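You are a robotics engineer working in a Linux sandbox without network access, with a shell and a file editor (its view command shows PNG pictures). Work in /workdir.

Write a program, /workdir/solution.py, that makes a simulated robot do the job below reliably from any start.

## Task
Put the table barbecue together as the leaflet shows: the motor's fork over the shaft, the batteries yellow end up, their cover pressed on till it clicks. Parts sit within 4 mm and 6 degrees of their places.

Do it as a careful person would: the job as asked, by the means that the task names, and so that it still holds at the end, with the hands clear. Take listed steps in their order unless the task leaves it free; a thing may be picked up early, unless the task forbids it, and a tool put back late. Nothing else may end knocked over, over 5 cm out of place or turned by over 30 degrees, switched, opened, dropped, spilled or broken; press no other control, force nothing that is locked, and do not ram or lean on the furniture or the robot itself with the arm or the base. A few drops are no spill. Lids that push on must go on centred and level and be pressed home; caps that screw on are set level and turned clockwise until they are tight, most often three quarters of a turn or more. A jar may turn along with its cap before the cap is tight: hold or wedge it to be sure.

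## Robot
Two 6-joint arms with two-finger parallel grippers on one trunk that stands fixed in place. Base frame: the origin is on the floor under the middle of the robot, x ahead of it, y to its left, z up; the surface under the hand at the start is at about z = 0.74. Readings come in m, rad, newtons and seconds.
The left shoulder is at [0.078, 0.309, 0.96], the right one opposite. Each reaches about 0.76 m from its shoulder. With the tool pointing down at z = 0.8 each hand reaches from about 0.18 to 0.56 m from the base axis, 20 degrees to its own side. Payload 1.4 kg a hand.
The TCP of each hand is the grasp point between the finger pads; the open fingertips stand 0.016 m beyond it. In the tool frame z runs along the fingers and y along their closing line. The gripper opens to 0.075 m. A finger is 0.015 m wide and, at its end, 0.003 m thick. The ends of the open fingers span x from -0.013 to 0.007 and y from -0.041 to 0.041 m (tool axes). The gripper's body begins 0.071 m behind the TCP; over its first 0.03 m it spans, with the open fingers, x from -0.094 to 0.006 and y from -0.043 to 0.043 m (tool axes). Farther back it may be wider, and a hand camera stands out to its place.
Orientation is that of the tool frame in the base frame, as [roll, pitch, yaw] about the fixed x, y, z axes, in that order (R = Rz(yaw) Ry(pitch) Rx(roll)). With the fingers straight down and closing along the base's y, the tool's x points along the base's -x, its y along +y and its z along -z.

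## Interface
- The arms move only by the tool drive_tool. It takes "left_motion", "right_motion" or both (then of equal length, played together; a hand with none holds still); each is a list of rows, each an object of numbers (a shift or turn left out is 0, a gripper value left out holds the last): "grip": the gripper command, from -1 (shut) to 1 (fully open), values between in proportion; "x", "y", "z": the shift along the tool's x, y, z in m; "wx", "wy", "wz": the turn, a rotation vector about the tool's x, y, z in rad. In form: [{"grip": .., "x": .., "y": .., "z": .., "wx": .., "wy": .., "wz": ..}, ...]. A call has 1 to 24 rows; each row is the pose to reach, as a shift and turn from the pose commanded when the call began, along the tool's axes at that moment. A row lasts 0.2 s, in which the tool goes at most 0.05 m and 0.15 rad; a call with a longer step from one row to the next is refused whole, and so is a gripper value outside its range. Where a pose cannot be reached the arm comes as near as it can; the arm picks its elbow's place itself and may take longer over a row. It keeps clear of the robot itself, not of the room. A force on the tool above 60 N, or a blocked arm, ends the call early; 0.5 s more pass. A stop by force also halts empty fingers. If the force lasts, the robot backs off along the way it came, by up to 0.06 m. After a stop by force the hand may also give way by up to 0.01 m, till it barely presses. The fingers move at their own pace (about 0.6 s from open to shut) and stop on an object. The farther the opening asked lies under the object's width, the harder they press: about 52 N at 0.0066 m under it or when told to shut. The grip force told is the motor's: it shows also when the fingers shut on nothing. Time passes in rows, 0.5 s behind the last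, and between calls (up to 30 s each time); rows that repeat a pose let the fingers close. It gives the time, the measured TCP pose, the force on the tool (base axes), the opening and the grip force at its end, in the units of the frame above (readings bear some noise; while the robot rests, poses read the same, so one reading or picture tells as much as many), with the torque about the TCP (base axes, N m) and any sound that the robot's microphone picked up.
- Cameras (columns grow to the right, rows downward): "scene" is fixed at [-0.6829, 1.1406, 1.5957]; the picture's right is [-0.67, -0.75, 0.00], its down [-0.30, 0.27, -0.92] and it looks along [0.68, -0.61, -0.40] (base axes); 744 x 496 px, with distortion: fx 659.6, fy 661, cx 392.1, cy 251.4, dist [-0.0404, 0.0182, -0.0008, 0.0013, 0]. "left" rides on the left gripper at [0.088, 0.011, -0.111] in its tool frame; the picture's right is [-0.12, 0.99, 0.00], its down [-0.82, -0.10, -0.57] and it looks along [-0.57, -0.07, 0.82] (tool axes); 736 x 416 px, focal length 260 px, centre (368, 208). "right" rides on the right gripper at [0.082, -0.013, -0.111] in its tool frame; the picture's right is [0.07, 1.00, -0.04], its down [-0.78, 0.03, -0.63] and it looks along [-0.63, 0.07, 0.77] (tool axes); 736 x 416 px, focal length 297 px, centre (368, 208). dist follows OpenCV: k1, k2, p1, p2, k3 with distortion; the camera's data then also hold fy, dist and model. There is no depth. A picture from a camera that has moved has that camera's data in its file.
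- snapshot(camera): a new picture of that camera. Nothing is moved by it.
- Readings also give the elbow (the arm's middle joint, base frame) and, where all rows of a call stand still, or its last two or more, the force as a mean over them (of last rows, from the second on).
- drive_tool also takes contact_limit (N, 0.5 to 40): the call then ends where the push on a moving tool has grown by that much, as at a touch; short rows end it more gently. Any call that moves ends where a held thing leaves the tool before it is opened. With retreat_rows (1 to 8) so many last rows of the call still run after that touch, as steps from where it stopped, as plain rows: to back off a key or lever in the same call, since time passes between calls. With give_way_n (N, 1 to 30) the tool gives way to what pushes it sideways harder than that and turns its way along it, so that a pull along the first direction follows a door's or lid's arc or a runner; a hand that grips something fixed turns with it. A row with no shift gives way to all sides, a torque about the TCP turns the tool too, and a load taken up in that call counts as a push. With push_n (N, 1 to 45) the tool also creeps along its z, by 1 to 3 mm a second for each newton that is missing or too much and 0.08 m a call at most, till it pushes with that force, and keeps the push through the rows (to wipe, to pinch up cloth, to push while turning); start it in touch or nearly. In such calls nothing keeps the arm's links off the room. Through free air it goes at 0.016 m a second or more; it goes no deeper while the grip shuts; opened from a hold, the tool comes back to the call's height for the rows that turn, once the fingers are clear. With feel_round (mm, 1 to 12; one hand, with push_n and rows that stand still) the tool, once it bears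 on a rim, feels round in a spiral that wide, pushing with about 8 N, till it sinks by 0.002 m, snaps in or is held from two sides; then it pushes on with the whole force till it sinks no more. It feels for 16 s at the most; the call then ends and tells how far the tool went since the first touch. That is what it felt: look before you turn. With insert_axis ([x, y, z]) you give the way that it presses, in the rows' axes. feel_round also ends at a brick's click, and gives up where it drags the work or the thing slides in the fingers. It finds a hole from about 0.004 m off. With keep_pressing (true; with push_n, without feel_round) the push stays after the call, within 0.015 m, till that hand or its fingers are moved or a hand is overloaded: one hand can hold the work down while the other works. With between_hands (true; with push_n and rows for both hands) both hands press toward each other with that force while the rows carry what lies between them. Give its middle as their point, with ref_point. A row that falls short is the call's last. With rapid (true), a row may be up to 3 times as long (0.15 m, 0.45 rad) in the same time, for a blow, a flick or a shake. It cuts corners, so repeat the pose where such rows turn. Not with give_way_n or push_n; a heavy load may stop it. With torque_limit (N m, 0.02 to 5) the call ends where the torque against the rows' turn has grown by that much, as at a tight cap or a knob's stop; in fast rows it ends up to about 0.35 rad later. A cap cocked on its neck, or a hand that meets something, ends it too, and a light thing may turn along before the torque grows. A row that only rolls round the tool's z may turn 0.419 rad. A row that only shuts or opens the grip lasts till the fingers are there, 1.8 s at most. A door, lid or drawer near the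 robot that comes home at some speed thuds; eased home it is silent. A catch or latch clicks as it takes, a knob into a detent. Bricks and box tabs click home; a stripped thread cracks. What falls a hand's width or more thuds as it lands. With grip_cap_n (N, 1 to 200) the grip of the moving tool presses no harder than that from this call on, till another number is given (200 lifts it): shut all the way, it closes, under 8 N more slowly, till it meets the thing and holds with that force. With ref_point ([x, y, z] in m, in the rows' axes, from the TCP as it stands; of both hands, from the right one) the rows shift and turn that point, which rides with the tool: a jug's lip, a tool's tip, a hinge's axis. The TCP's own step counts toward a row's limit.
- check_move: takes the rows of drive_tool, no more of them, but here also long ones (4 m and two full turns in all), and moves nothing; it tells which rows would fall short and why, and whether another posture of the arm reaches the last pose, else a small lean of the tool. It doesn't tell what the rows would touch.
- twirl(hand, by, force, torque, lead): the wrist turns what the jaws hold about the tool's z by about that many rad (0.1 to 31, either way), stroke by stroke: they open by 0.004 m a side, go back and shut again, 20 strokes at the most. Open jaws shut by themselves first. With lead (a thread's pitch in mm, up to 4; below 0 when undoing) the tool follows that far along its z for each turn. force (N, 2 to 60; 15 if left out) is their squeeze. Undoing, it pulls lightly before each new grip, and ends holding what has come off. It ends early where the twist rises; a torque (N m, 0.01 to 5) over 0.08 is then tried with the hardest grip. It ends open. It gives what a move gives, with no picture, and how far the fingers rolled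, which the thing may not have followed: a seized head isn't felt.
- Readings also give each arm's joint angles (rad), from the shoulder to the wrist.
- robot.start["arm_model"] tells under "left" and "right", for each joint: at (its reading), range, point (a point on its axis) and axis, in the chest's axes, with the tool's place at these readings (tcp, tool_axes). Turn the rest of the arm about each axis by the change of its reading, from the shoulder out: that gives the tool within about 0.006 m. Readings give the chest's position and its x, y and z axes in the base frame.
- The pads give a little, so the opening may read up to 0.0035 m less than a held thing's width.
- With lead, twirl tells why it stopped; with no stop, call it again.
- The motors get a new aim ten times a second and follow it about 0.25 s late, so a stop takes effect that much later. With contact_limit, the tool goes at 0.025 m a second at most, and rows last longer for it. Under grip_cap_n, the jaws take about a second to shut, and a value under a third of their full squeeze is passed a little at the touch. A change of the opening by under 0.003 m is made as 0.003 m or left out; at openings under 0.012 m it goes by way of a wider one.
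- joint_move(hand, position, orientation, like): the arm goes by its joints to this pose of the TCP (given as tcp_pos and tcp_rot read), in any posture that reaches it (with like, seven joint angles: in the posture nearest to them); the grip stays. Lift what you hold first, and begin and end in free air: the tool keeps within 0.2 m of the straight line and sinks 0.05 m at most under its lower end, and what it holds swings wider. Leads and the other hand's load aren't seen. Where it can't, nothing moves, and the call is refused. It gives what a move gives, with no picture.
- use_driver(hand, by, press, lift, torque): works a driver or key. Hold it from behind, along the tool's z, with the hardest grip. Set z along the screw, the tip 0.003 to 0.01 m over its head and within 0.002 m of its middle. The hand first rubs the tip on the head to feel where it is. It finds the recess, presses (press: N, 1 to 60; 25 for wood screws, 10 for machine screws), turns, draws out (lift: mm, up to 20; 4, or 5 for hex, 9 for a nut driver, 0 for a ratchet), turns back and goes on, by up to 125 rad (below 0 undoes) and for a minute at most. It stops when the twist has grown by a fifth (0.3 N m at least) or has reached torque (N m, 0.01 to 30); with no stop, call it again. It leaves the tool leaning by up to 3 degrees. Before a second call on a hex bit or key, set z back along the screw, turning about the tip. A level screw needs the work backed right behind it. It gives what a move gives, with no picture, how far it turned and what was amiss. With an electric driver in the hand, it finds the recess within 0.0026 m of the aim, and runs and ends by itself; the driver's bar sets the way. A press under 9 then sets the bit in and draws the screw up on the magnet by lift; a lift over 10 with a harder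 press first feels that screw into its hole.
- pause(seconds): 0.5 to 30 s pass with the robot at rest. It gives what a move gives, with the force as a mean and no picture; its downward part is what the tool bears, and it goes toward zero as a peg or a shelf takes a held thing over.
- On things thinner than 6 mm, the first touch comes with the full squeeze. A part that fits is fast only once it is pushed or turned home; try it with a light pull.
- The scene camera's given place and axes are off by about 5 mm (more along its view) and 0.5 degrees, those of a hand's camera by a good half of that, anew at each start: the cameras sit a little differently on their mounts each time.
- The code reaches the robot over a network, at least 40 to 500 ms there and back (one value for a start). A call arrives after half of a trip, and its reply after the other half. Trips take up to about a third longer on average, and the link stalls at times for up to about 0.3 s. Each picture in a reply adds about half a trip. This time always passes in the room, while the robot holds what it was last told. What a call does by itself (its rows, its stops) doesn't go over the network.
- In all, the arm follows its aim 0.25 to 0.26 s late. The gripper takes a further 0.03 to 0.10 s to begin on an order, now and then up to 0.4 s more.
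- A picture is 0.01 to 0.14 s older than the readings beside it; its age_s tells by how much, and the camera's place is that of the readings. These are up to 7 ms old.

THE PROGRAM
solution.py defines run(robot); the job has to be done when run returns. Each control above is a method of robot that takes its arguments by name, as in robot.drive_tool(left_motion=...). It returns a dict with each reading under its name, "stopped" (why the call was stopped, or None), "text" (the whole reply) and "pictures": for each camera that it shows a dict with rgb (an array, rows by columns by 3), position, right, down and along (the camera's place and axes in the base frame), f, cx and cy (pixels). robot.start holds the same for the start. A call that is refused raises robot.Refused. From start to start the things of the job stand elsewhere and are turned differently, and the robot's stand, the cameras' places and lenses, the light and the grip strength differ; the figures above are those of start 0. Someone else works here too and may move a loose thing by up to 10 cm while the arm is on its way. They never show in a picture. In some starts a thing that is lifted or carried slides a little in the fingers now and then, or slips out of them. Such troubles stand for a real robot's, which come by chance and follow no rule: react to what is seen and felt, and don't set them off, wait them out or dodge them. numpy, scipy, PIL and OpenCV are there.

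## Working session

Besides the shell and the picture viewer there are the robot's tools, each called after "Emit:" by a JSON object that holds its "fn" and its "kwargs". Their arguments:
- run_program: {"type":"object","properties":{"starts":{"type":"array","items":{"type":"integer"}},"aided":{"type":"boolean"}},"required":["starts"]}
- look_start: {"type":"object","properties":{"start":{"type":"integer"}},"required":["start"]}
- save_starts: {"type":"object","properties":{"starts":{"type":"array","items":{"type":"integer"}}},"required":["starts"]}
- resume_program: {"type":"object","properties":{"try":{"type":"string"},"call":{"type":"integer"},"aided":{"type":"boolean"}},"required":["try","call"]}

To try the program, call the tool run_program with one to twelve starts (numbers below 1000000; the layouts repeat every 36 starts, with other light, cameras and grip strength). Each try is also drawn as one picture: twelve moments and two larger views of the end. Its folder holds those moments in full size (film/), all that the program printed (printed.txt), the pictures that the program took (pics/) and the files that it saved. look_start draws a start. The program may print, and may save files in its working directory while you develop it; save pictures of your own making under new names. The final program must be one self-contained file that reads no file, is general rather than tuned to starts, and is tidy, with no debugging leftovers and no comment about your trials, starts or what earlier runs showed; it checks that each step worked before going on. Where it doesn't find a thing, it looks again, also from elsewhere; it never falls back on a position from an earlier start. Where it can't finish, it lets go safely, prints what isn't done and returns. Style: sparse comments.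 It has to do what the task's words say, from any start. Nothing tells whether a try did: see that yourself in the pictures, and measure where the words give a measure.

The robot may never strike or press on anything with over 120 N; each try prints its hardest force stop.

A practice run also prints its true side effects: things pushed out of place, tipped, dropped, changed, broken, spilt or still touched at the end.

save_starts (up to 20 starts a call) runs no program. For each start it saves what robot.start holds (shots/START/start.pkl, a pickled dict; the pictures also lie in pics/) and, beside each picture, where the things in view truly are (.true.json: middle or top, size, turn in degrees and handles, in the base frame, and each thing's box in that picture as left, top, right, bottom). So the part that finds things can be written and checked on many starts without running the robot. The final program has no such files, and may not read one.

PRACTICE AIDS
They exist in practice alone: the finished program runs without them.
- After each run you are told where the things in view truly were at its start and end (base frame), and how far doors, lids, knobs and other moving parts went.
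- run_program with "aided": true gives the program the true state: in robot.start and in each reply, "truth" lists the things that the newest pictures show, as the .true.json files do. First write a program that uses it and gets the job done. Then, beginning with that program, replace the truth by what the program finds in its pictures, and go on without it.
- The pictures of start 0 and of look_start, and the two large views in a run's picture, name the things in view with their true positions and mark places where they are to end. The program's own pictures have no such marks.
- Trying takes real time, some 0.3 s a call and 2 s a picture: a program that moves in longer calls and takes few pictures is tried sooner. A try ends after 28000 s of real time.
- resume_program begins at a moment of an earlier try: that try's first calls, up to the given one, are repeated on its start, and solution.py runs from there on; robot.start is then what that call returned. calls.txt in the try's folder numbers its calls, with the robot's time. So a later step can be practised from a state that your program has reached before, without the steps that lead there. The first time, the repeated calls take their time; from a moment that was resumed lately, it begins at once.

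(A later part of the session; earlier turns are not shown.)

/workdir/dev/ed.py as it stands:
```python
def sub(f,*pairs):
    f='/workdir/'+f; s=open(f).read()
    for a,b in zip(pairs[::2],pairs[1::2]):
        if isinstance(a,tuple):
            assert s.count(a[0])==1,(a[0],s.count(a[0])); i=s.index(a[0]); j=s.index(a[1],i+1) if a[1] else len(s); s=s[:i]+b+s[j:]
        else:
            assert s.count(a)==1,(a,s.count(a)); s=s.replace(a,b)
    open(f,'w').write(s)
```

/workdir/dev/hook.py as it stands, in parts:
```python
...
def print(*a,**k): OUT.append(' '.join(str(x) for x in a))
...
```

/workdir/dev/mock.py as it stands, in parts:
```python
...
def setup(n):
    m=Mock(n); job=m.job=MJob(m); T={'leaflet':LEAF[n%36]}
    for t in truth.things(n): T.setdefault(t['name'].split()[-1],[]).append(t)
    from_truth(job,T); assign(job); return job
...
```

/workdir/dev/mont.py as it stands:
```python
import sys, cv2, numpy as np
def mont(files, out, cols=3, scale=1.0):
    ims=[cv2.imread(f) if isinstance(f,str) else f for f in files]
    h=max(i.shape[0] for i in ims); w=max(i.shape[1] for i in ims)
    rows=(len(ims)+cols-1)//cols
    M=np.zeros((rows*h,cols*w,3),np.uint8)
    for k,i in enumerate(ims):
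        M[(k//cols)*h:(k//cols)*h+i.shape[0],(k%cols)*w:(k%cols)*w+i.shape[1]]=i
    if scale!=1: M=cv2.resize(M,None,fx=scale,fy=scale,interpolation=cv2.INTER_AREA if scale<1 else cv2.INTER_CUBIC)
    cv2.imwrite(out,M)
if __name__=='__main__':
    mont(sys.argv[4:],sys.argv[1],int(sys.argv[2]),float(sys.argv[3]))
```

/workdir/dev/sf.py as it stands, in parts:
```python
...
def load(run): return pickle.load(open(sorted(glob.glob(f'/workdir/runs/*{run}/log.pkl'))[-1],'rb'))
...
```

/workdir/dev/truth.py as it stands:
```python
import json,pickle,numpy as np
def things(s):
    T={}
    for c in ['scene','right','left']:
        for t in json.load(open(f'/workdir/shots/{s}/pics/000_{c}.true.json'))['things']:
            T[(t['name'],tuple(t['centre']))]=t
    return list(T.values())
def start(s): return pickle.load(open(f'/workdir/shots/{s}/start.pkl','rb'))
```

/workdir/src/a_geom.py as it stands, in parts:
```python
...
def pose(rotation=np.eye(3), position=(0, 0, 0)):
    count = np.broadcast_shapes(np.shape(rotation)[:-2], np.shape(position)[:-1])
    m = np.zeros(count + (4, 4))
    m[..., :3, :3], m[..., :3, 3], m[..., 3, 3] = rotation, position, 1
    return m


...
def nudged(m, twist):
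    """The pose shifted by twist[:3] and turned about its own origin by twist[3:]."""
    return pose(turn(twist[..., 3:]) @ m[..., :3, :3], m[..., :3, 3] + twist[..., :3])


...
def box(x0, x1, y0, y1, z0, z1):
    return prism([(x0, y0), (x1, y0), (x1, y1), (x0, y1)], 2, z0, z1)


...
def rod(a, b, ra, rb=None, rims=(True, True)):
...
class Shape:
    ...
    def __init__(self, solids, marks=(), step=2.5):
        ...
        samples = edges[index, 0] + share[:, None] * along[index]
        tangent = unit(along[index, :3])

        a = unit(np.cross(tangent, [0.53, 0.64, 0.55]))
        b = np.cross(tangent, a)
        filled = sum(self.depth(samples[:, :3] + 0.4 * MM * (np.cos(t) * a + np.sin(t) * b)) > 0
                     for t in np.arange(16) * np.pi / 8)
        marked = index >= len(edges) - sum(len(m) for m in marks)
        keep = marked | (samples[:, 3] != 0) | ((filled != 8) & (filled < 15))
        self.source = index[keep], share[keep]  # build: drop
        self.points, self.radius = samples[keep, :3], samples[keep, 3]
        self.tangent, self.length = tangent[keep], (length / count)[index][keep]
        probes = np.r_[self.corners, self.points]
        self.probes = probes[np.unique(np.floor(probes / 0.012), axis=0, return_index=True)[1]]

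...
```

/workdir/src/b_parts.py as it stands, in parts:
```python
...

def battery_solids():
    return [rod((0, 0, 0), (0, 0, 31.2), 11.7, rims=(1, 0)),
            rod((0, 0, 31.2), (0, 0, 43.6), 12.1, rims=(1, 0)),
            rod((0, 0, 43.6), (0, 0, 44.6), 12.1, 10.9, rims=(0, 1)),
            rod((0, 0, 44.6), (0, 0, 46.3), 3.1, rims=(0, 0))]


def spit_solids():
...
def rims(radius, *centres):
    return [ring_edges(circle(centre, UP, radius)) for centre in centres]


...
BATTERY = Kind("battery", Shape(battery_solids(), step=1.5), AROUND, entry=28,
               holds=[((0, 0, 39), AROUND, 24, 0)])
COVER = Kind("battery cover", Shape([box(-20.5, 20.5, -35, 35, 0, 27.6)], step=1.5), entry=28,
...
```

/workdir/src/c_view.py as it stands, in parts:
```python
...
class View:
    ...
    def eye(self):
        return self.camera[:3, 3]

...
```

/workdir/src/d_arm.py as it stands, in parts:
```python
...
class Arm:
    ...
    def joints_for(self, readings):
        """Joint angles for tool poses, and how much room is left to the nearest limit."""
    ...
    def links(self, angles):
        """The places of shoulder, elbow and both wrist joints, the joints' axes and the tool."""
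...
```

View /workdir/view/a.png

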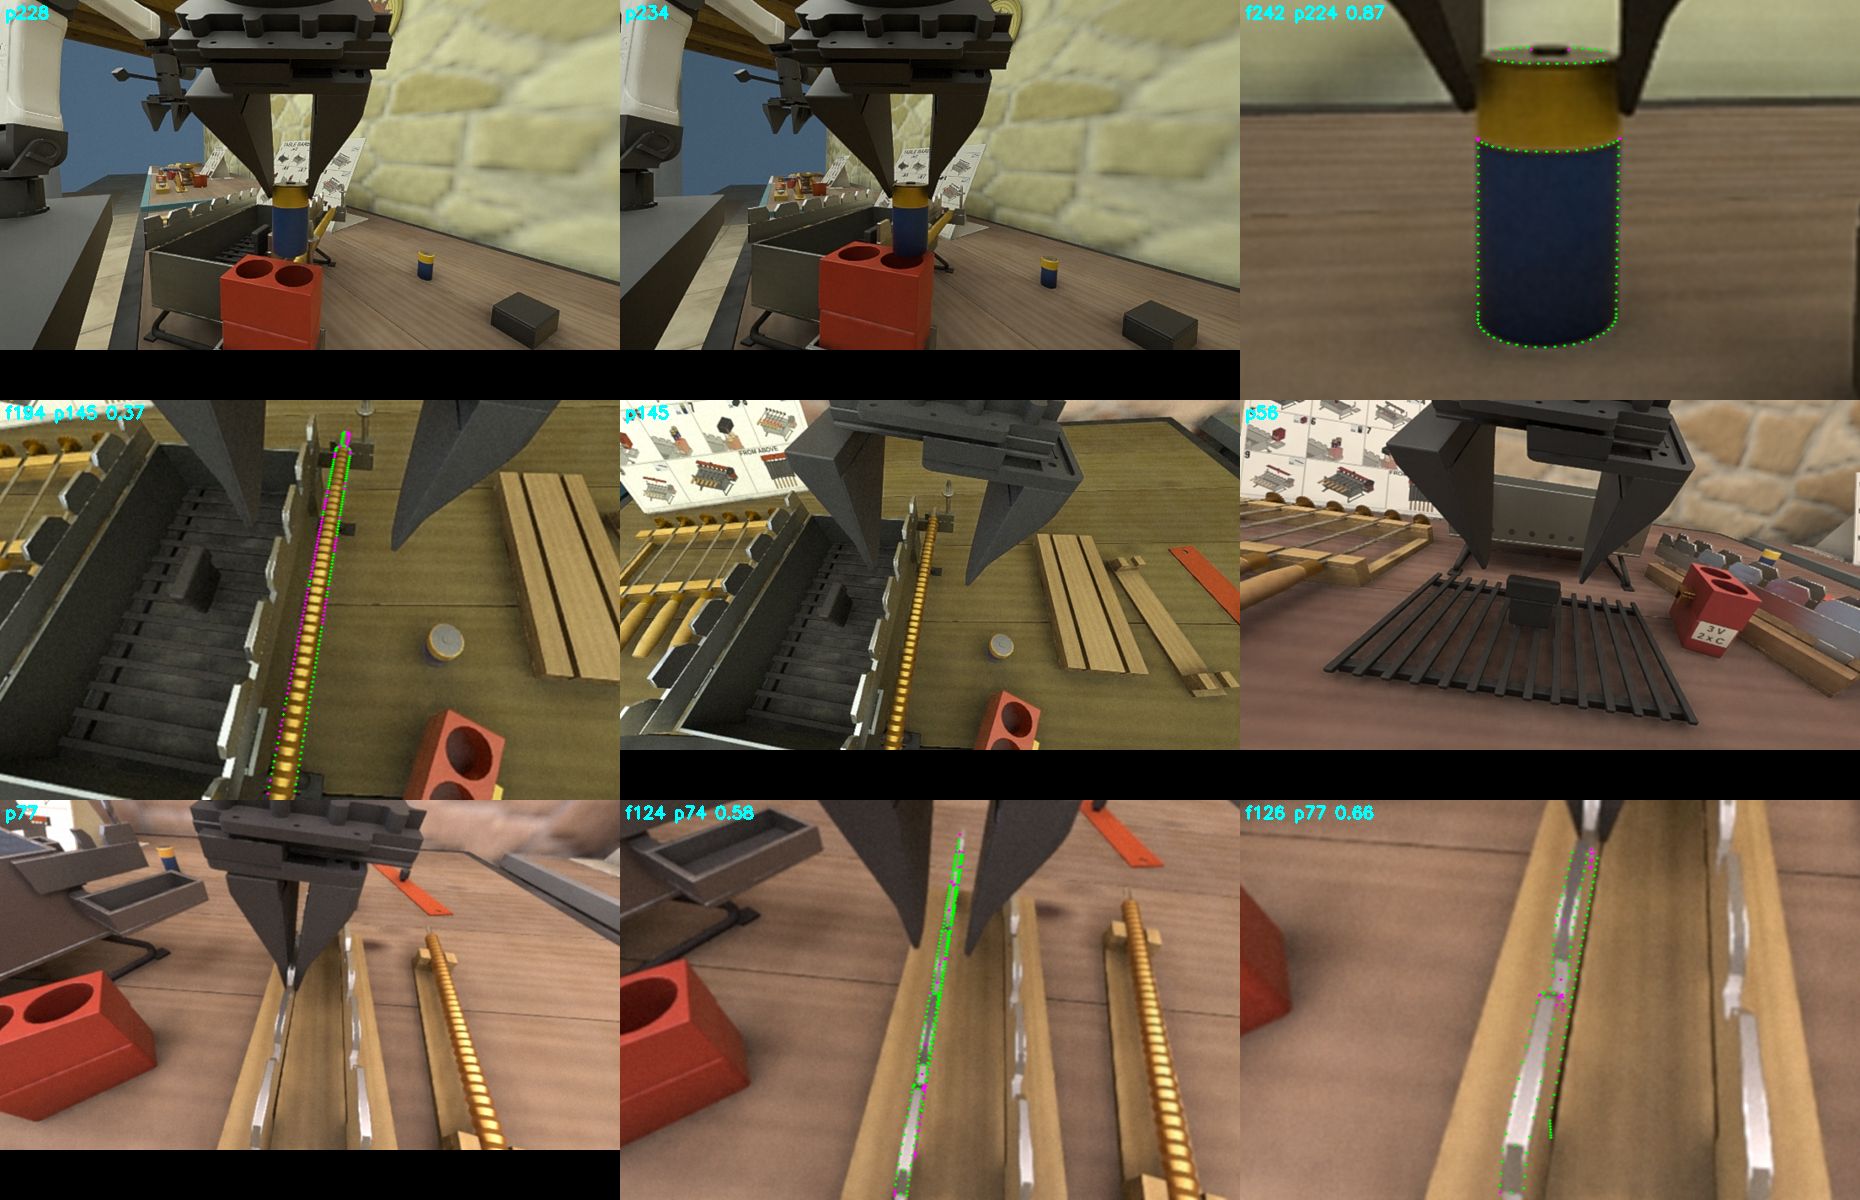

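View /workdir/runs/014_start25/film.png

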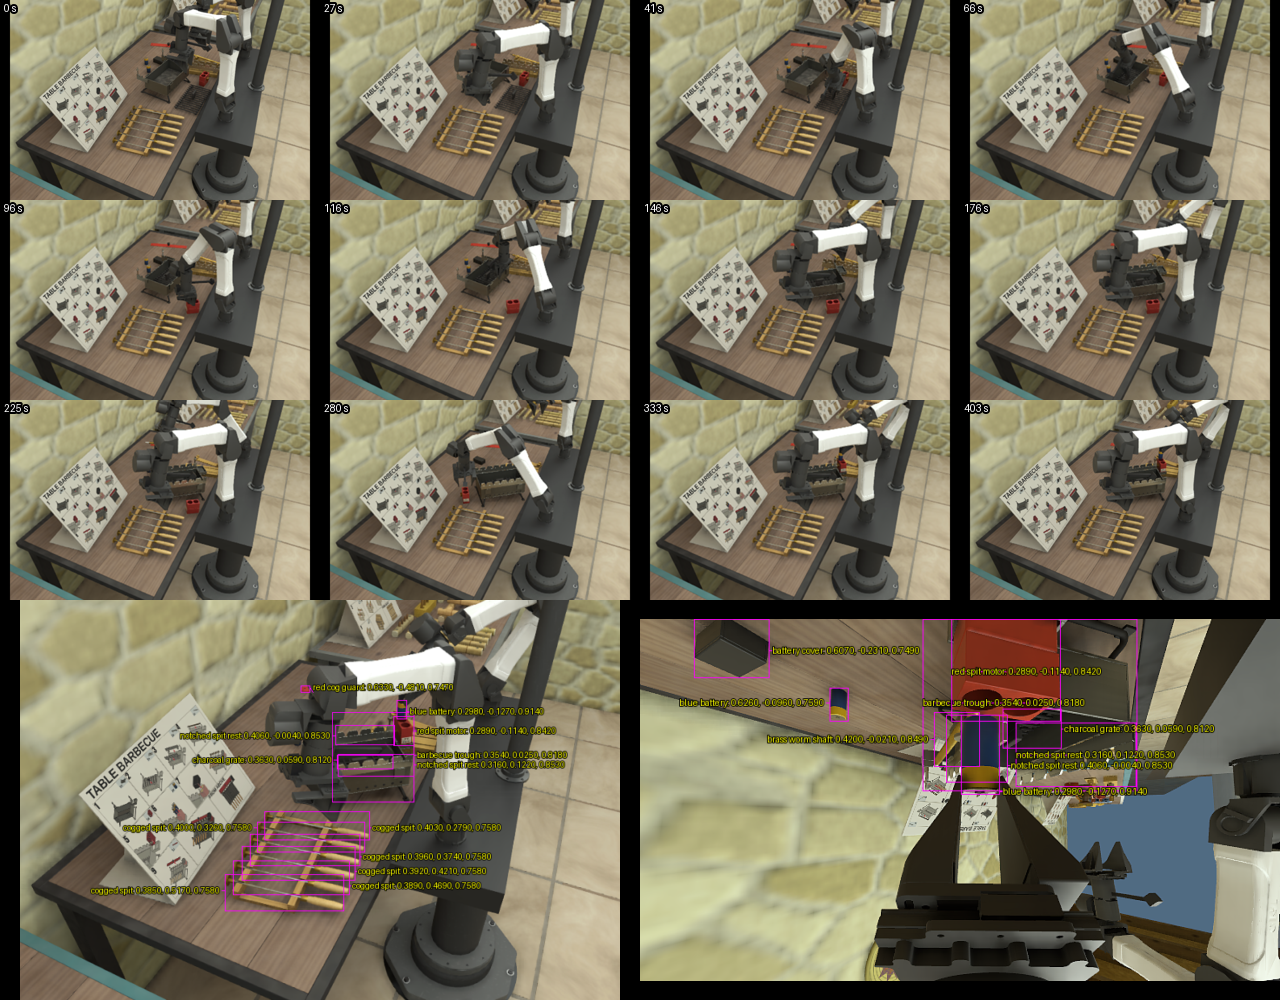

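```bash
cd /workdir && cat > /tmp/p.py <<'EOF'
import sys; sys.path.insert(0,'/workdir/dev')
from sf import *
D=load('014_start25')
for i in range(227,240):
    n,k,r=D['log'][i]
    if n!='snapshot': print(i,n,r['right_joint angles'],r['right_contact_force'],r['right_moment'],r['right_tcp_pos'],[a for a in r if 'joints' in a])
print(D['log'][233][2]['text'][-900:])
D=load('014_start33'); print(D['log'][79][2]['text'][:1500])
EOF
python /tmp/p.py
```

```text
227 drive_tool [0.529, -0.471, 0.0, 2.477, 0.372, 1.335, -0.26] [0.5, -0.7, 0.2] [-0.05, 0.04, -0.01] [0.2896, -0.1341, 0.9448] ["right joints allow a turn about the tool's z of"]
229 drive_tool [0.506, -0.456, 0.0, 2.525, 0.302, 1.312, -0.272] [0.5, 1.5, 0.8] [-0.08, 0.06, -0.01] [0.2921, -0.1358, 0.9321] ["right joints allow a turn about the tool's z of"]
231 drive_tool [0.499, -0.447, 0.0, 2.536, 0.283, 1.309, -0.274] [-1.4, 0.7, 0.7] [-0.04, 0.01, 0.0] [0.2936, -0.1362, 0.9289] ["right joints allow a turn about the tool's z of"]
232 drive_tool [0.504, -0.445, 0.0, 2.55, 0.251, 1.309, -0.278] [1.6, -0.3, 0.7] [-0.03, 0.03, 0.01] [0.295, -0.1342, 0.927] ["right joints allow a turn about the tool's z of"]
233 drive_tool [0.504, -0.433, 0.0, 2.569, 0.185, 1.306, -0.278] [-1.4, -0.8, 6.4] [0.02, -0.01, 0.01] [0.301, -0.1303, 0.9263] ["right joints allow a turn about the tool's z of"]
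235 drive_tool [0.506, -0.466, 0.0, 2.506, 0.323, 1.307, -0.279] [0.8, 0.4, -2.0] [0.01, -0.02, 0.01] [0.2929, -0.1347, 0.9394] ["right joints allow a turn about the tool's z of"]
237 drive_tool [0.499, -0.452, 0.0, 2.519, 0.305, 1.297, -0.283] [1.0, 0.4, 0.9] [0.0, 0.03, 0.01] [0.2934, -0.1351, 0.934] ["right joints allow a turn about the tool's z of"]
239 drive_tool [0.494, -0.447, 0.0, 2.534, 0.288, 1.297, -0.286] [0.9, 0.4, -0.4] [0.0, 0.05, -0.01] [0.2934, -0.1368, 0.9287] ["right joints allow a turn about the tool's z of"]
clock: 334.8
left_tcp_pos: [0.285, 0.4901, 1.0351]
left_tcp_rot: [-3.141, 0.171, -2.431]
left_contact_force: [0.8, 0.4, -0.9]
left_moment: [-0.01, -0.07, 0.03]
left_gripper_width: 0.0653
left_grip_force: 0.1
left_joint angles: [-0.702, 0.119, 0.0, 1.463, 1.388, 1.571, 0.009]
left_elbow: [0.0989, 0.333, 1.222]
right_tcp_pos: [0.301, -0.1303, 0.9263]
right_tcp_rot: [-3.1, 0.852, -2.225]
right_contact_force: [-1.4, -0.8, 6.4]
right_moment: [0.02, -0.01, 0.01]
right_gripper_width: 0.0244
right_grip_force: 52.6
right_joint angles: [0.504, -0.433, 0.0, 2.569, 0.185, 1.306, -0.278]
right_elbow: [-0.0201, -0.3439, 1.1998]
right joints allow a turn about the tool's z of: [2.443, -1.745]
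chest position: [-0.0002, 0.0001, 0.96]
chest axes: [[1.0, 0.0, 0.0001], [0.0, 1.0, 0.0], [-0.0001, 0.0, 1.0]]
clock: 123.4
left_tcp_pos: [0.2895, 0.4932, 1.041]
left_tcp_rot: [3.124, 0.239, -2.433]
left_contact_force: [0.2, 0.8, 0.3]
left_moment: [-0.06, 0.01, 0.05]
left_gripper_width: 0.0044
left_grip_force: 0.0
left_joint angles: [-0.691, 0.08, 0.0, 1.484, 1.339, 1.592, 0.017]
left_elbow: [0.092, 0.326, 1.2229]
right_tcp_pos: [0.3411, -0.3518, 0.9206]
right_tcp_rot: [3.085, 0.147, 3.074]
right_contact_force: [1.0, -0.3, -0.9]
right_moment: [0.0, -0.04, 0.0]
right_gripper_width: 0.0
right_grip_force: 44.2
right_joint angles: [-0.206, 0.117, 0.0, 1.925, 0.963, 1.494, -0.138]
right_elbow: [0.1101, -0.31, 1.222]
right joints allow a turn about the tool's z of: [2.269, -1.92]
chest position: [0.0002, -0.0001, 0.9601]
chest axes: [[1.0, 0.0, 0.0], [0.0, 1.0, 0.0], [0.0, 0.0, 1.0]]
stopped in row 5 (right hand): the held thing left the tool; the commanded pose is now the measured one
```

```bash
cd /workdir && cat > /tmp/p.py <<'EOF'
import sys; sys.path.insert(0,'/workdir/dev')
from truth import *
np.set_printoptions(precision=2,suppress=True)
S={}
for s in range(36):
    T=things(s); sc=[t for t in T if 'trough' in t['name']][0]['size'][0]/.312
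    z0=np.mean([t['centre'][2]-t['size'][2]/2 for t in T if t['name'].split()[-1] in('motor','grate','cover','guard','battery')])
    for t in T: S.setdefault(t['name'],[]).append(np.r_[t['size'],t['centre'][2]-z0,np.array(t['foot_top_z'])-z0]/sc*1000)
for k,v in S.items(): print(k,np.mean(v,0),np.std(v,0))
for t in things(0):
    if 'handles' in t or len(t)>7: print({k:v for k,v in t.items() if k not in('box',)}); break
EOF
python /tmp/p.py; python dev/sf.py 014_start11 3 0 p56:280:170:155:100 @014_start25 p228:260:200:170:110 p228:560:330:124:80; grep -h 'fit.*\(grate\|shaft\)' runs/014_start25/out.txt | awk '{print $2,$4,$5,$6,$7}' | tr '\n' ';'
```

```text
barbecue trough [312.   218.69 167.7   81.74  -2.09 165.63] [0.   0.37 0.3  0.26 0.28 0.41]
charcoal grate [227.21 130.99  55.88  27.9   -0.03  55.88] [0.35 0.33 0.24 0.28 0.34 0.31]
notched spit rest [240.74   3.26  63.51  36.65   4.78  68.35] [0.32 0.37 0.29 0.31 0.31 0.34]
brass worm shaft [275.49  13.44  13.44  21.95  13.76  30.08] [0.41 0.26 0.26 0.35 0.43 0.4 ]
red spit motor [45.09 63.51 65.5  32.74 -0.05 65.47] [0.27 0.29 0.27 0.27 0.3  0.36]
blue battery [25.04 25.04 48.08 24.13 -0.05 48.14] [0.32 0.32 0.27 0.26 0.3  0.32]
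cogged spit [ 26.64 271.52  26.64  23.51   8.36  38.75] [0.27 0.42 0.27 0.32 0.28 0.33]
red cog guard [267.75  40.45  25.04  12.44  -0.03  25.08] [0.38 0.33 0.32 0.27 0.34 0.29]
battery cover [41.65 70.5  28.9  14.4  -0.05 28.88] [0.31 0.26 0.27 0.27 0.3  0.28]
2 4 grate 0.59/2429 d;5 4 cradle of the;12 6 grate 0.00/0 d;15 6 cradle of the;22 8 grate 0.00/0 d;25 8 cradle of the;32 13 grate 0.52/4672 d;35 13 cradle of the;42 15 grate 0.73/105 d;45 15 cradle of the;52 17 grate 0.62/2654 d;55 17 cradle of the;62 19 grate 0.00/0 d;65 19 cradle of the;72 21 grate 0.00/0 d;75 21 cradle of the;82 22 grate 0.33/2750 d;85 22 cradle of the;90 25 grate 0.74/5819 d;91 25 grate 0.74/5828 d;92 28 grate 0.71/6143 d;93 28 grate 0.70/6160 d;94 31 grate 0.70/6741 d;95 31 grate 0.70/6704 d;98 34 grate 0.61/7133 d;99 34 grate 0.61/7164 d;102 36 grate 0.60/7184 d;103 36 grate 0.60/7176 d;106 49 grate 0.69/7108 d;107 49 grate 0.69/7017 d;110 54 grate 0.70/5875 d;111 54 grate 0.69/5785 d;180 146 cradle of the;181 146 cradle of the;182 146 worm shaft 0.66/503;183 146 worm shaft 0.65/507;184 149 cradle of the;185 149 cradle of the;186 149 worm shaft 0.64/533;187 149 worm shaft 0.65/533;188 152 worm shaft 0.49/374;189 152 worm shaft 0.53/370;192 156 worm shaft 0.43/375;193 156 worm shaft 0.45/373;196 158 worm shaft 0.42/374;197 158 worm shaft 0.43/374;200 164 worm shaft 0.40/373;201 164 worm shaft 0.44/380;204 169 worm shaft 0.46/501;205 169 worm shaft 0.46/497;
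```

View /workdir/view/a.png

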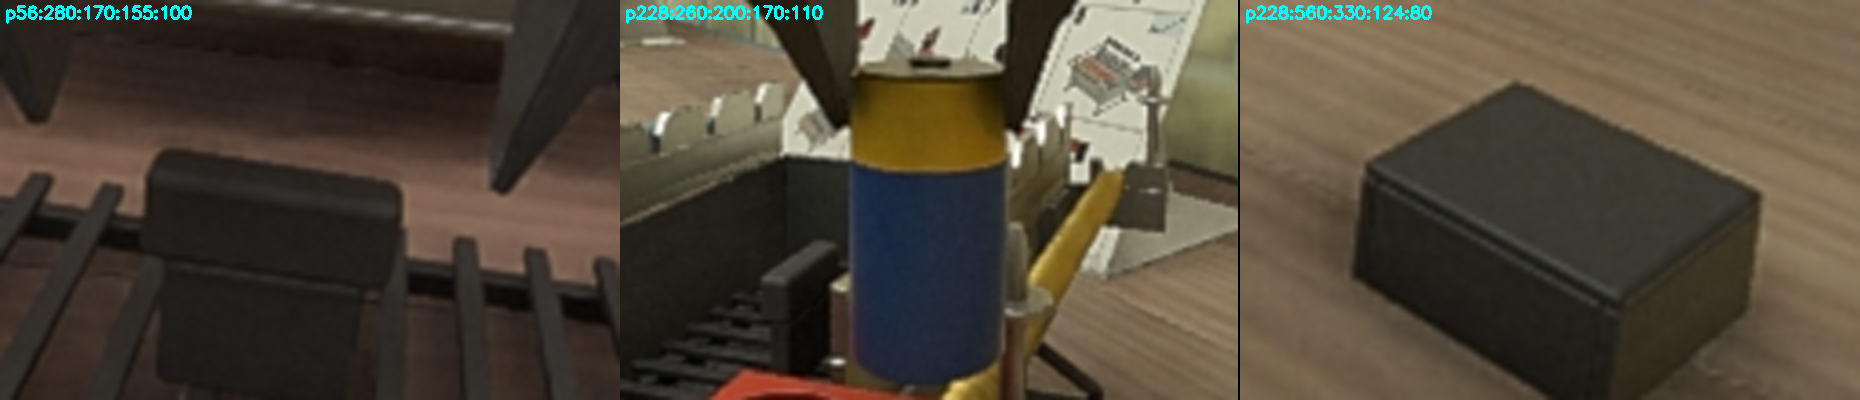

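View /workdir/view/a.png

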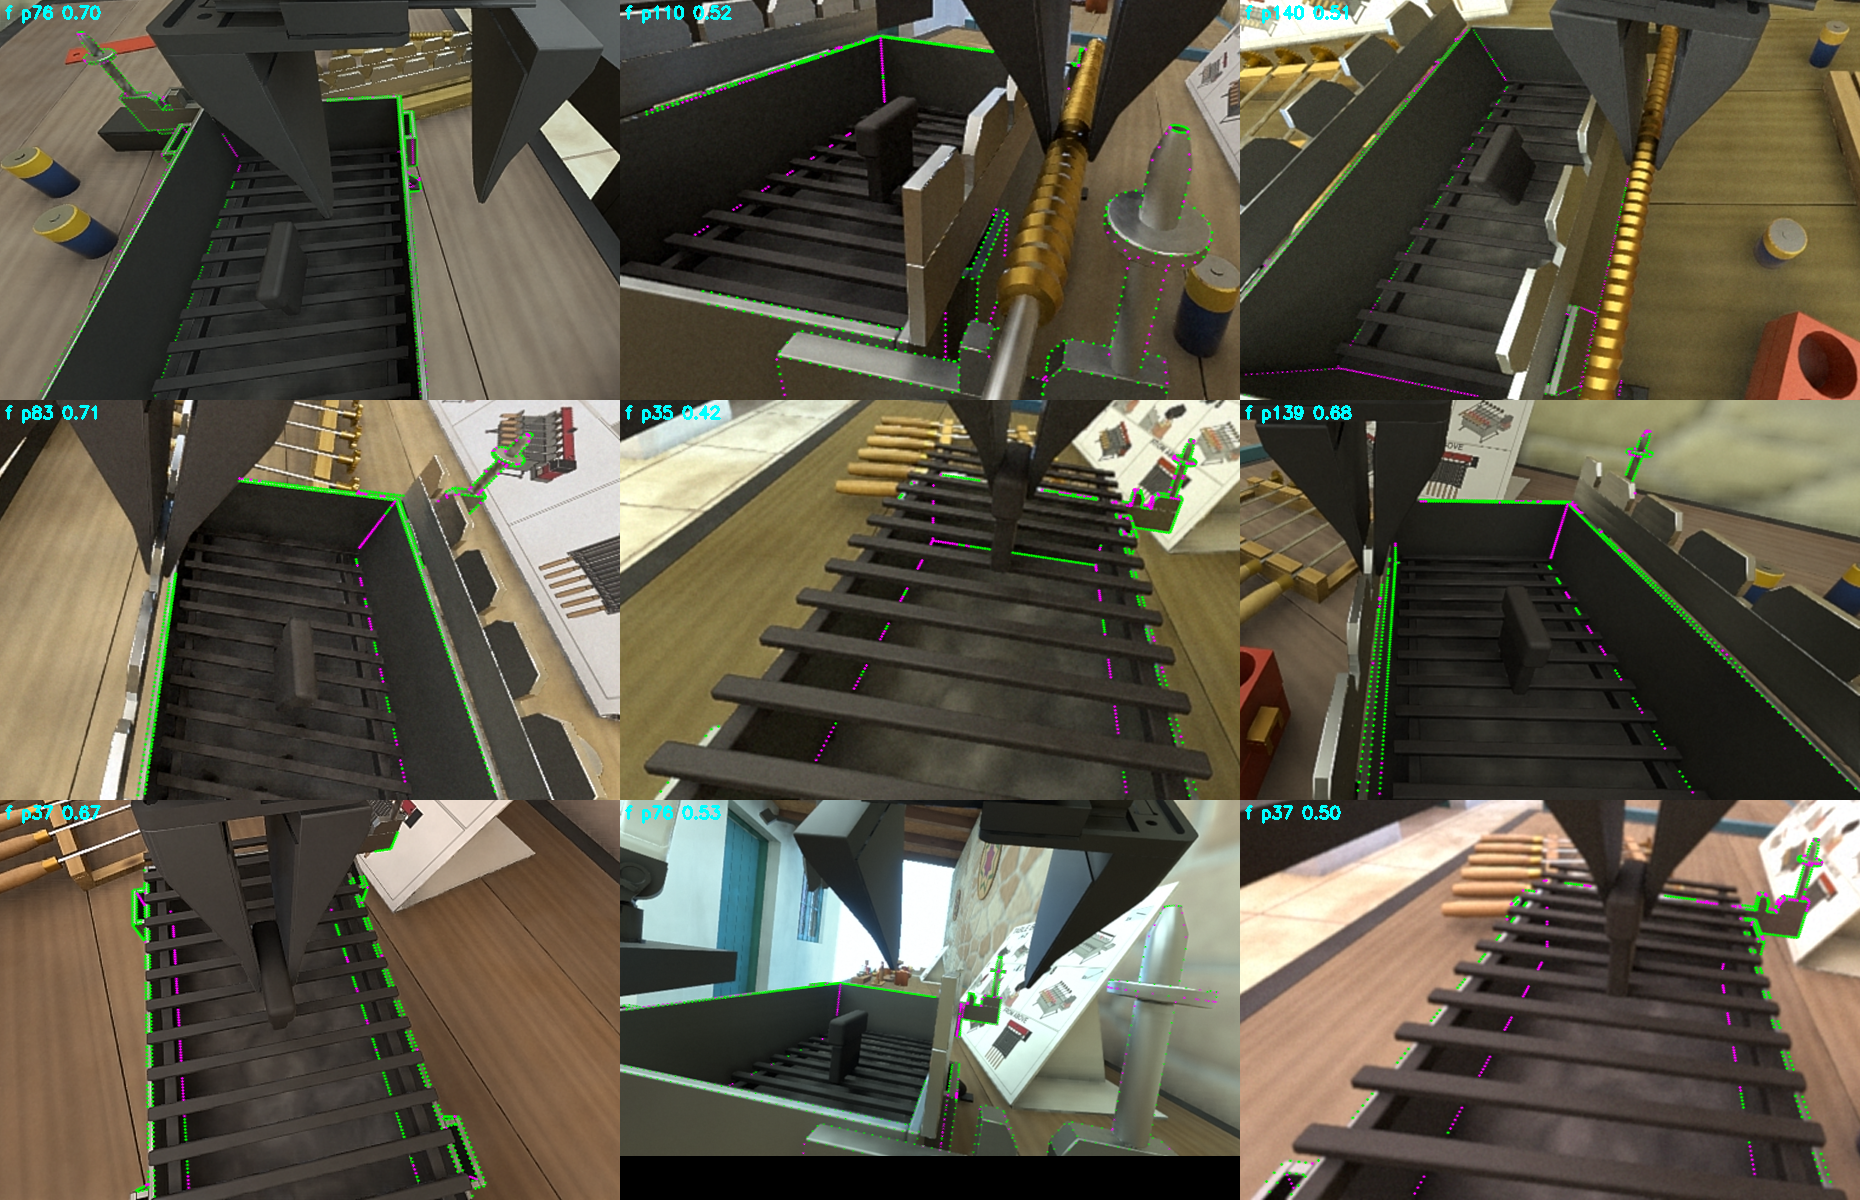

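```bash
cd /workdir && cat > /tmp/e.py <<'EOF'
import sys; sys.path.insert(0,'/workdir/dev')
from ed import sub
sub('src/a_geom.py','((filled != 8) & (filled < 15))','(filled < 8)')
sub('src/b_parts.py',('def battery_solids','def cover_solids'),'''def battery_solids():
    return ([rod((0, 0, 0.2), (0, 0, 45), 12, rims=(1, 0)),
             rod((0, 0, 45), (0, 0, 46.2), 12, 11, rims=(0, 1)),
             rod((0, 0, 46.2), (0, 0, 48), 3.2, rims=(0, 0))], rims(12, (0, 0, 31.6)))


''','AROUND, 25, 0','AROUND, 24, 0','[box(-17.3, 17.3, -31.6, 31.6, 0.2, 65.3), box(-27.7, -17.3, -8.5, 8.5, 44.5, 46.5)]','[box(-17.2, 17.2, -31.5, 31.5, 0.4, 65.1), box(-27.8, -17.2, -8.6, 8.6, 44.5, 46.7)]',
'box(-27.7, -17.3, s * 4.8, s * 8.5, 33, 44.5)','box(-27.8, -17.2, s * 4.6, s * 8.6, 33, 44.5)','rims(13.3, (0, 15.2, 65.3), (0, -15.2, 65.3))','rims(13, (0, 15.2, 65.3), (0, -15.2, 65.3))',
'box(-17.2, 17.2, -3.4, 3.4, 9.8, 39), box(-20.6, 20.6, -5.3, 5.3, 39, 55.3)','box(-16.5, 16.5, -3.7, 3.7, 9.8, 39.8), box(-20.7, 20.7, -5.5, 5.5, 39.8, 54.4)')
EOF
python /tmp/e.py; python dev/refine.py rest 'spit rest' 120.2 w; python dev/refine.py motor motor 0.4,31.5;  N=9 python dev/refine.py battery battery 0.2,12
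```

```text
spit rest 70 score 0.652 -> 0.674 3.6>3.4 19.6>20.0 28.2>29.0 8>8.2 35.9>36.9 120.2>120.3 1.8>1.7 76>76.0 97.3>97.4 27>27.2?
  mean pose change [ 0.48  0.01 -0.12 -0.04 -0.22 -0.01]
motor 70 score 0.773 -> 0.779 17.2>17.2 31.5>31.5 0.4>0.4 65.1>64.7 27.8>27.8 8.6>8.6 44.5>46.6 46.7>46.6 4.6>4.6 33>32.9 13>13.0 15.2>15.1 65.3>64.9
  mean pose change [ 0.23  0.05 -0.16 -0.07 -0.07  0.05]
battery 48 score 0.741 -> 0.785 0.2>0.2 45>45.0? 12>12.0 46.2>45.3 11>11.1 48>48.0? 3.2>2.9 31.6>31.5
  mean pose change [-1.86 -1.05  0.5   0.2  -0.33  0.02]
```

View /workdir/view/a.png

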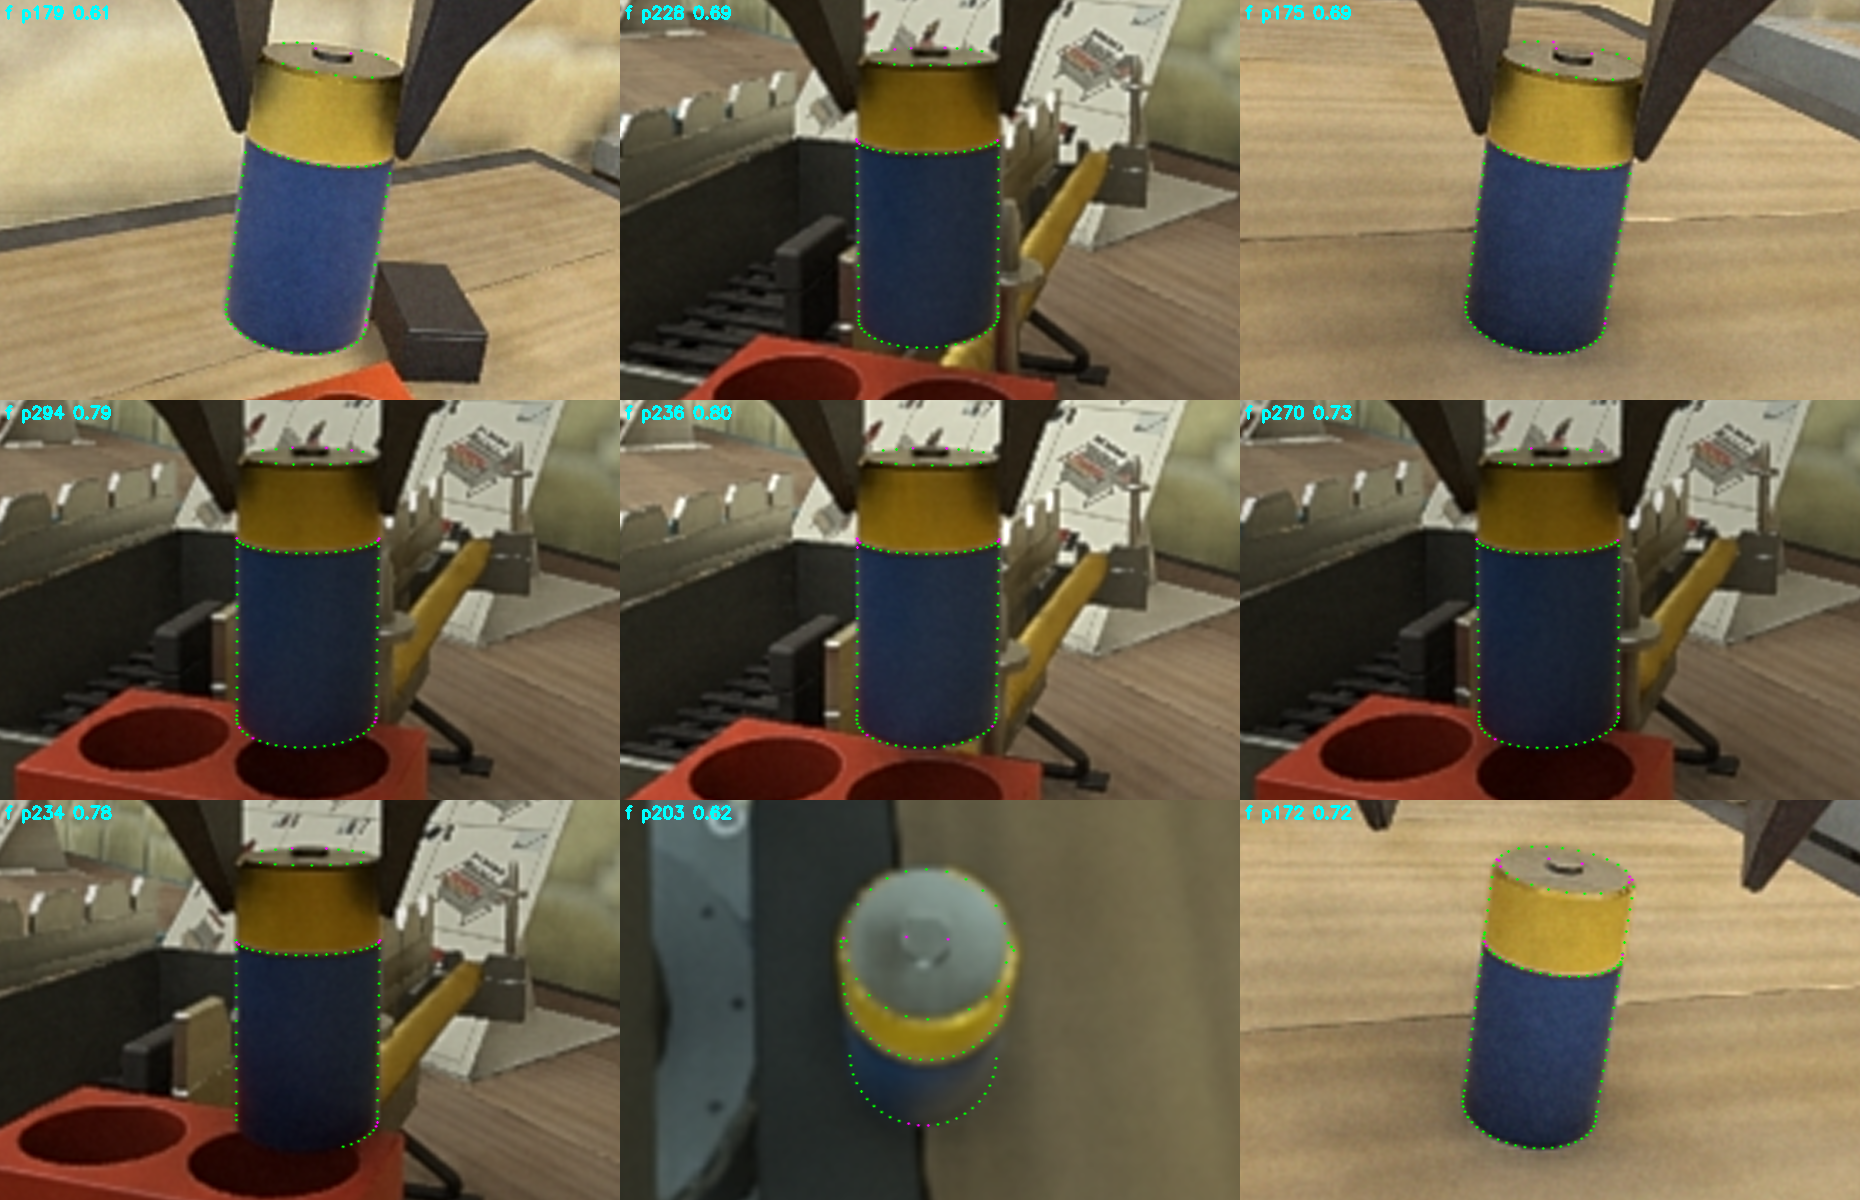

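```bash
cd /workdir && cat > dev/stiff.py <<'EOF'
import sys,re; sys.path.insert(0,'/workdir/dev')
from mock import *
print=builtins.print
job=setup(10)
def jac(arm,a):
    places,axes,tool=arm.links(a); piv=np.r_[[arm.foot],places,places[3:]]
    return np.c_[np.cross(axes,tool[:3,3]-piv),axes].T
for run in sys.argv[1:]:
    D=pickle.load(open(glob.glob(f'/workdir/runs/*{run}/log.pkl')[-1],'rb'))
    for arm in job.arms:
        s=arm.side; P=lambda r:pose(Rotation.from_euler('xyz',r[s+'_tcp_rot']).as_matrix(),r[s+'_tcp_pos']); C=None; X=[];Y=[]
        for n,k,r in D['log']:
            if n=='joint_move' and k['hand']==s and 'refused' not in r: C=pose(Rotation.from_euler('xyz',k['orientation']).as_matrix(),k['position'])
            if n=='drive_tool' and s+'_motion' in k and C is not None:
                if r['stopped'] or 'out of reach' in r['text']: C=None; continue
                C=C@nudged(np.eye(4),np.array([k[s+'_motion'][-1][c] for c in('x','y','z','wx','wy','wz')]))
                q=arm.joints_for(P(r))[0]; X.append(q-arm.joints_for(C)[0]); Y.append(jac(arm,q).T@np.r_[r[s+'_contact_force'],r[s+'_moment']])
        X=np.array(X);Y=np.array(Y)
        if len(X)>30: print(run,s,len(X),'k',(X*Y).sum(0)/(X*X).sum(0),'r',(X*Y).sum(0)/np.sqrt((X*X).sum(0)*(Y*Y).sum(0)),'sd mrad',X.std(0)*1000,'med',np.median(abs(X),0)*1000)
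EOF
python dev/stiff.py 012_start10 012_start17 014_start25 014_start19 014_start33
```

```text
012_start10 left 43 k [-23.74  77.06 -14.04  -0.76  10.03  10.25] r [-0.12  0.48 -0.1  -0.01  0.78  0.39] sd mrad [ 1.61  4.36  5.12  6.55 11.21  4.92] med [0.59 3.37 4.48 3.69 3.21 2.13]
012_start10 right 104 k [-5.27 46.92 11.67  5.87  1.62  4.26] r [-0.04  0.24  0.07  0.09  0.07  0.16] sd mrad [1.62 3.38 5.2  7.04 3.67 2.39] med [1.19 1.91 2.61 5.27 1.97 1.59]
012_start17 right 144 k [  8.12 101.35  31.66  -2.55   0.14   7.67] r [ 0.08  0.4   0.16 -0.03  0.01  0.47] sd mrad [1.91 3.3  4.75 6.13 3.99 4.27] med [1.11 2.06 3.23 3.3  2.09 2.08]
014_start25 left 91 k [ 0.04 30.62 11.23 -6.18 11.05  5.61] r [ 0.    0.2   0.09 -0.08  0.42  0.39] sd mrad [2.72 3.93 6.6  6.7  4.03 5.74] med [1.77 2.27 3.65 4.69 2.16 2.02]
014_start25 right 120 k [-7.69 29.76 14.54  8.33  1.18  1.3 ] r [-0.11  0.22  0.12  0.18  0.05  0.11] sd mrad [ 3.    4.48  7.13 11.26  4.37  3.98] med [2.13 3.26 4.12 9.22 2.67 2.86]
014_start19 right 98 k [  7.57  50.25 -16.24  10.56   7.37   6.82] r [ 0.06  0.47 -0.15  0.15  0.42  0.39] sd mrad [2.18 4.2  6.59 8.38 6.54 6.65] med [1.52 3.97 5.81 4.26 5.42 2.32]
014_start33 right 46 k [-20.28 139.03  44.93  18.08  13.12  10.25] r [-0.12  0.51  0.24  0.24  0.75  0.43] sd mrad [1.37 3.33 5.53 7.65 5.97 4.19] med [0.88 3.22 3.82 6.21 3.3  1.86]
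```

```bash
cd /workdir && cat > /tmp/e.py <<'EOF'
import sys; sys.path.insert(0,'/workdir/dev')
from ed import sub
sub('dev/stiff.py','X=[];Y=[]','X=[];Y=[];Q=[];F=[]','X.append(q-',"Q.append(q); F.append(r[s+'_contact_force']); X.append(q-",
'        X=np.array(X);Y=np.array(Y)\n','''        if len(X)<5: continue
        X,Y,Q,F=(np.diff(a,axis=0) for a in(X,Y,Q,F)); g=(norm(Q,axis=1)<.15)&(norm(F,axis=1)>4.5); X,Y=X[g],Y[g]
''','len(X)>30','len(X)>4',",'med',np.median(abs(X),0)*1000","")
EOF
python /tmp/e.py; python dev/stiff.py 011_start10 011_start22 012_start10 012_start17 014_start25 014_start19 014_start33 009_start9 008_start16 007_start20
```

```text
011_start10 right 8 k [101.26 104.3   64.31   2.54 -28.2   13.72] r [ 0.14  0.19  0.2   0.01 -0.39  0.19] sd mrad [1.09 2.96 7.19 8.2  2.92 3.3 ]
011_start22 right 39 k [ 37.58 534.49 259.4  -41.59  11.8    9.24] r [ 0.1   0.82  0.74 -0.37  0.1   0.12] sd mrad [ 1.22  6.44  8.82 11.54  1.82  2.97]
012_start10 left 9 k [-484.07  269.82 -182.66  106.02   -5.83   42.26] r [-0.79  0.89 -0.79  0.75 -0.38  0.52] sd mrad [ 1.2   3.37  8.45 10.35  5.53  3.18]
012_start10 right 19 k [-39.53 280.16 -34.84  47.1    1.95 -16.95] r [-0.08  0.47 -0.1   0.24  0.03 -0.16] sd mrad [0.78 2.89 5.54 5.62 1.77 1.03]
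012_start17 right 28 k [-125.08  325.72   59.46   -2.47    3.09  -22.54] r [-0.32  0.67  0.12 -0.02  0.04 -0.3 ] sd mrad [1.   3.63 4.09 6.71 1.86 1.63]
014_start25 left 10 k [-118.74   88.52   30.18  -79.99   37.35   51.52] r [-0.37  0.28  0.1  -0.38  0.52  0.56] sd mrad [1.59 4.6  6.83 6.5  2.94 1.82]
014_start25 right 24 k [-27.27  62.48  28.64  19.4    9.09   2.66] r [-0.2   0.23  0.15  0.34  0.17  0.15] sd mrad [ 2.42  4.51  9.67 21.33  2.73  3.74]
014_start19 right 15 k [ -77.72  168.94 -215.22  112.99   13.87    4.6 ] r [-0.19  0.83 -0.72  0.6   0.25  0.14] sd mrad [1.46 3.86 6.54 8.67 3.69 8.25]Traceback (most recent call last):
  File "/workdir/dev/stiff.py", line 12, in <module>
    for n,k,r in D['log']:
                 ~^^^^^^^
TypeError: list indices must be integers or slices, not str
```

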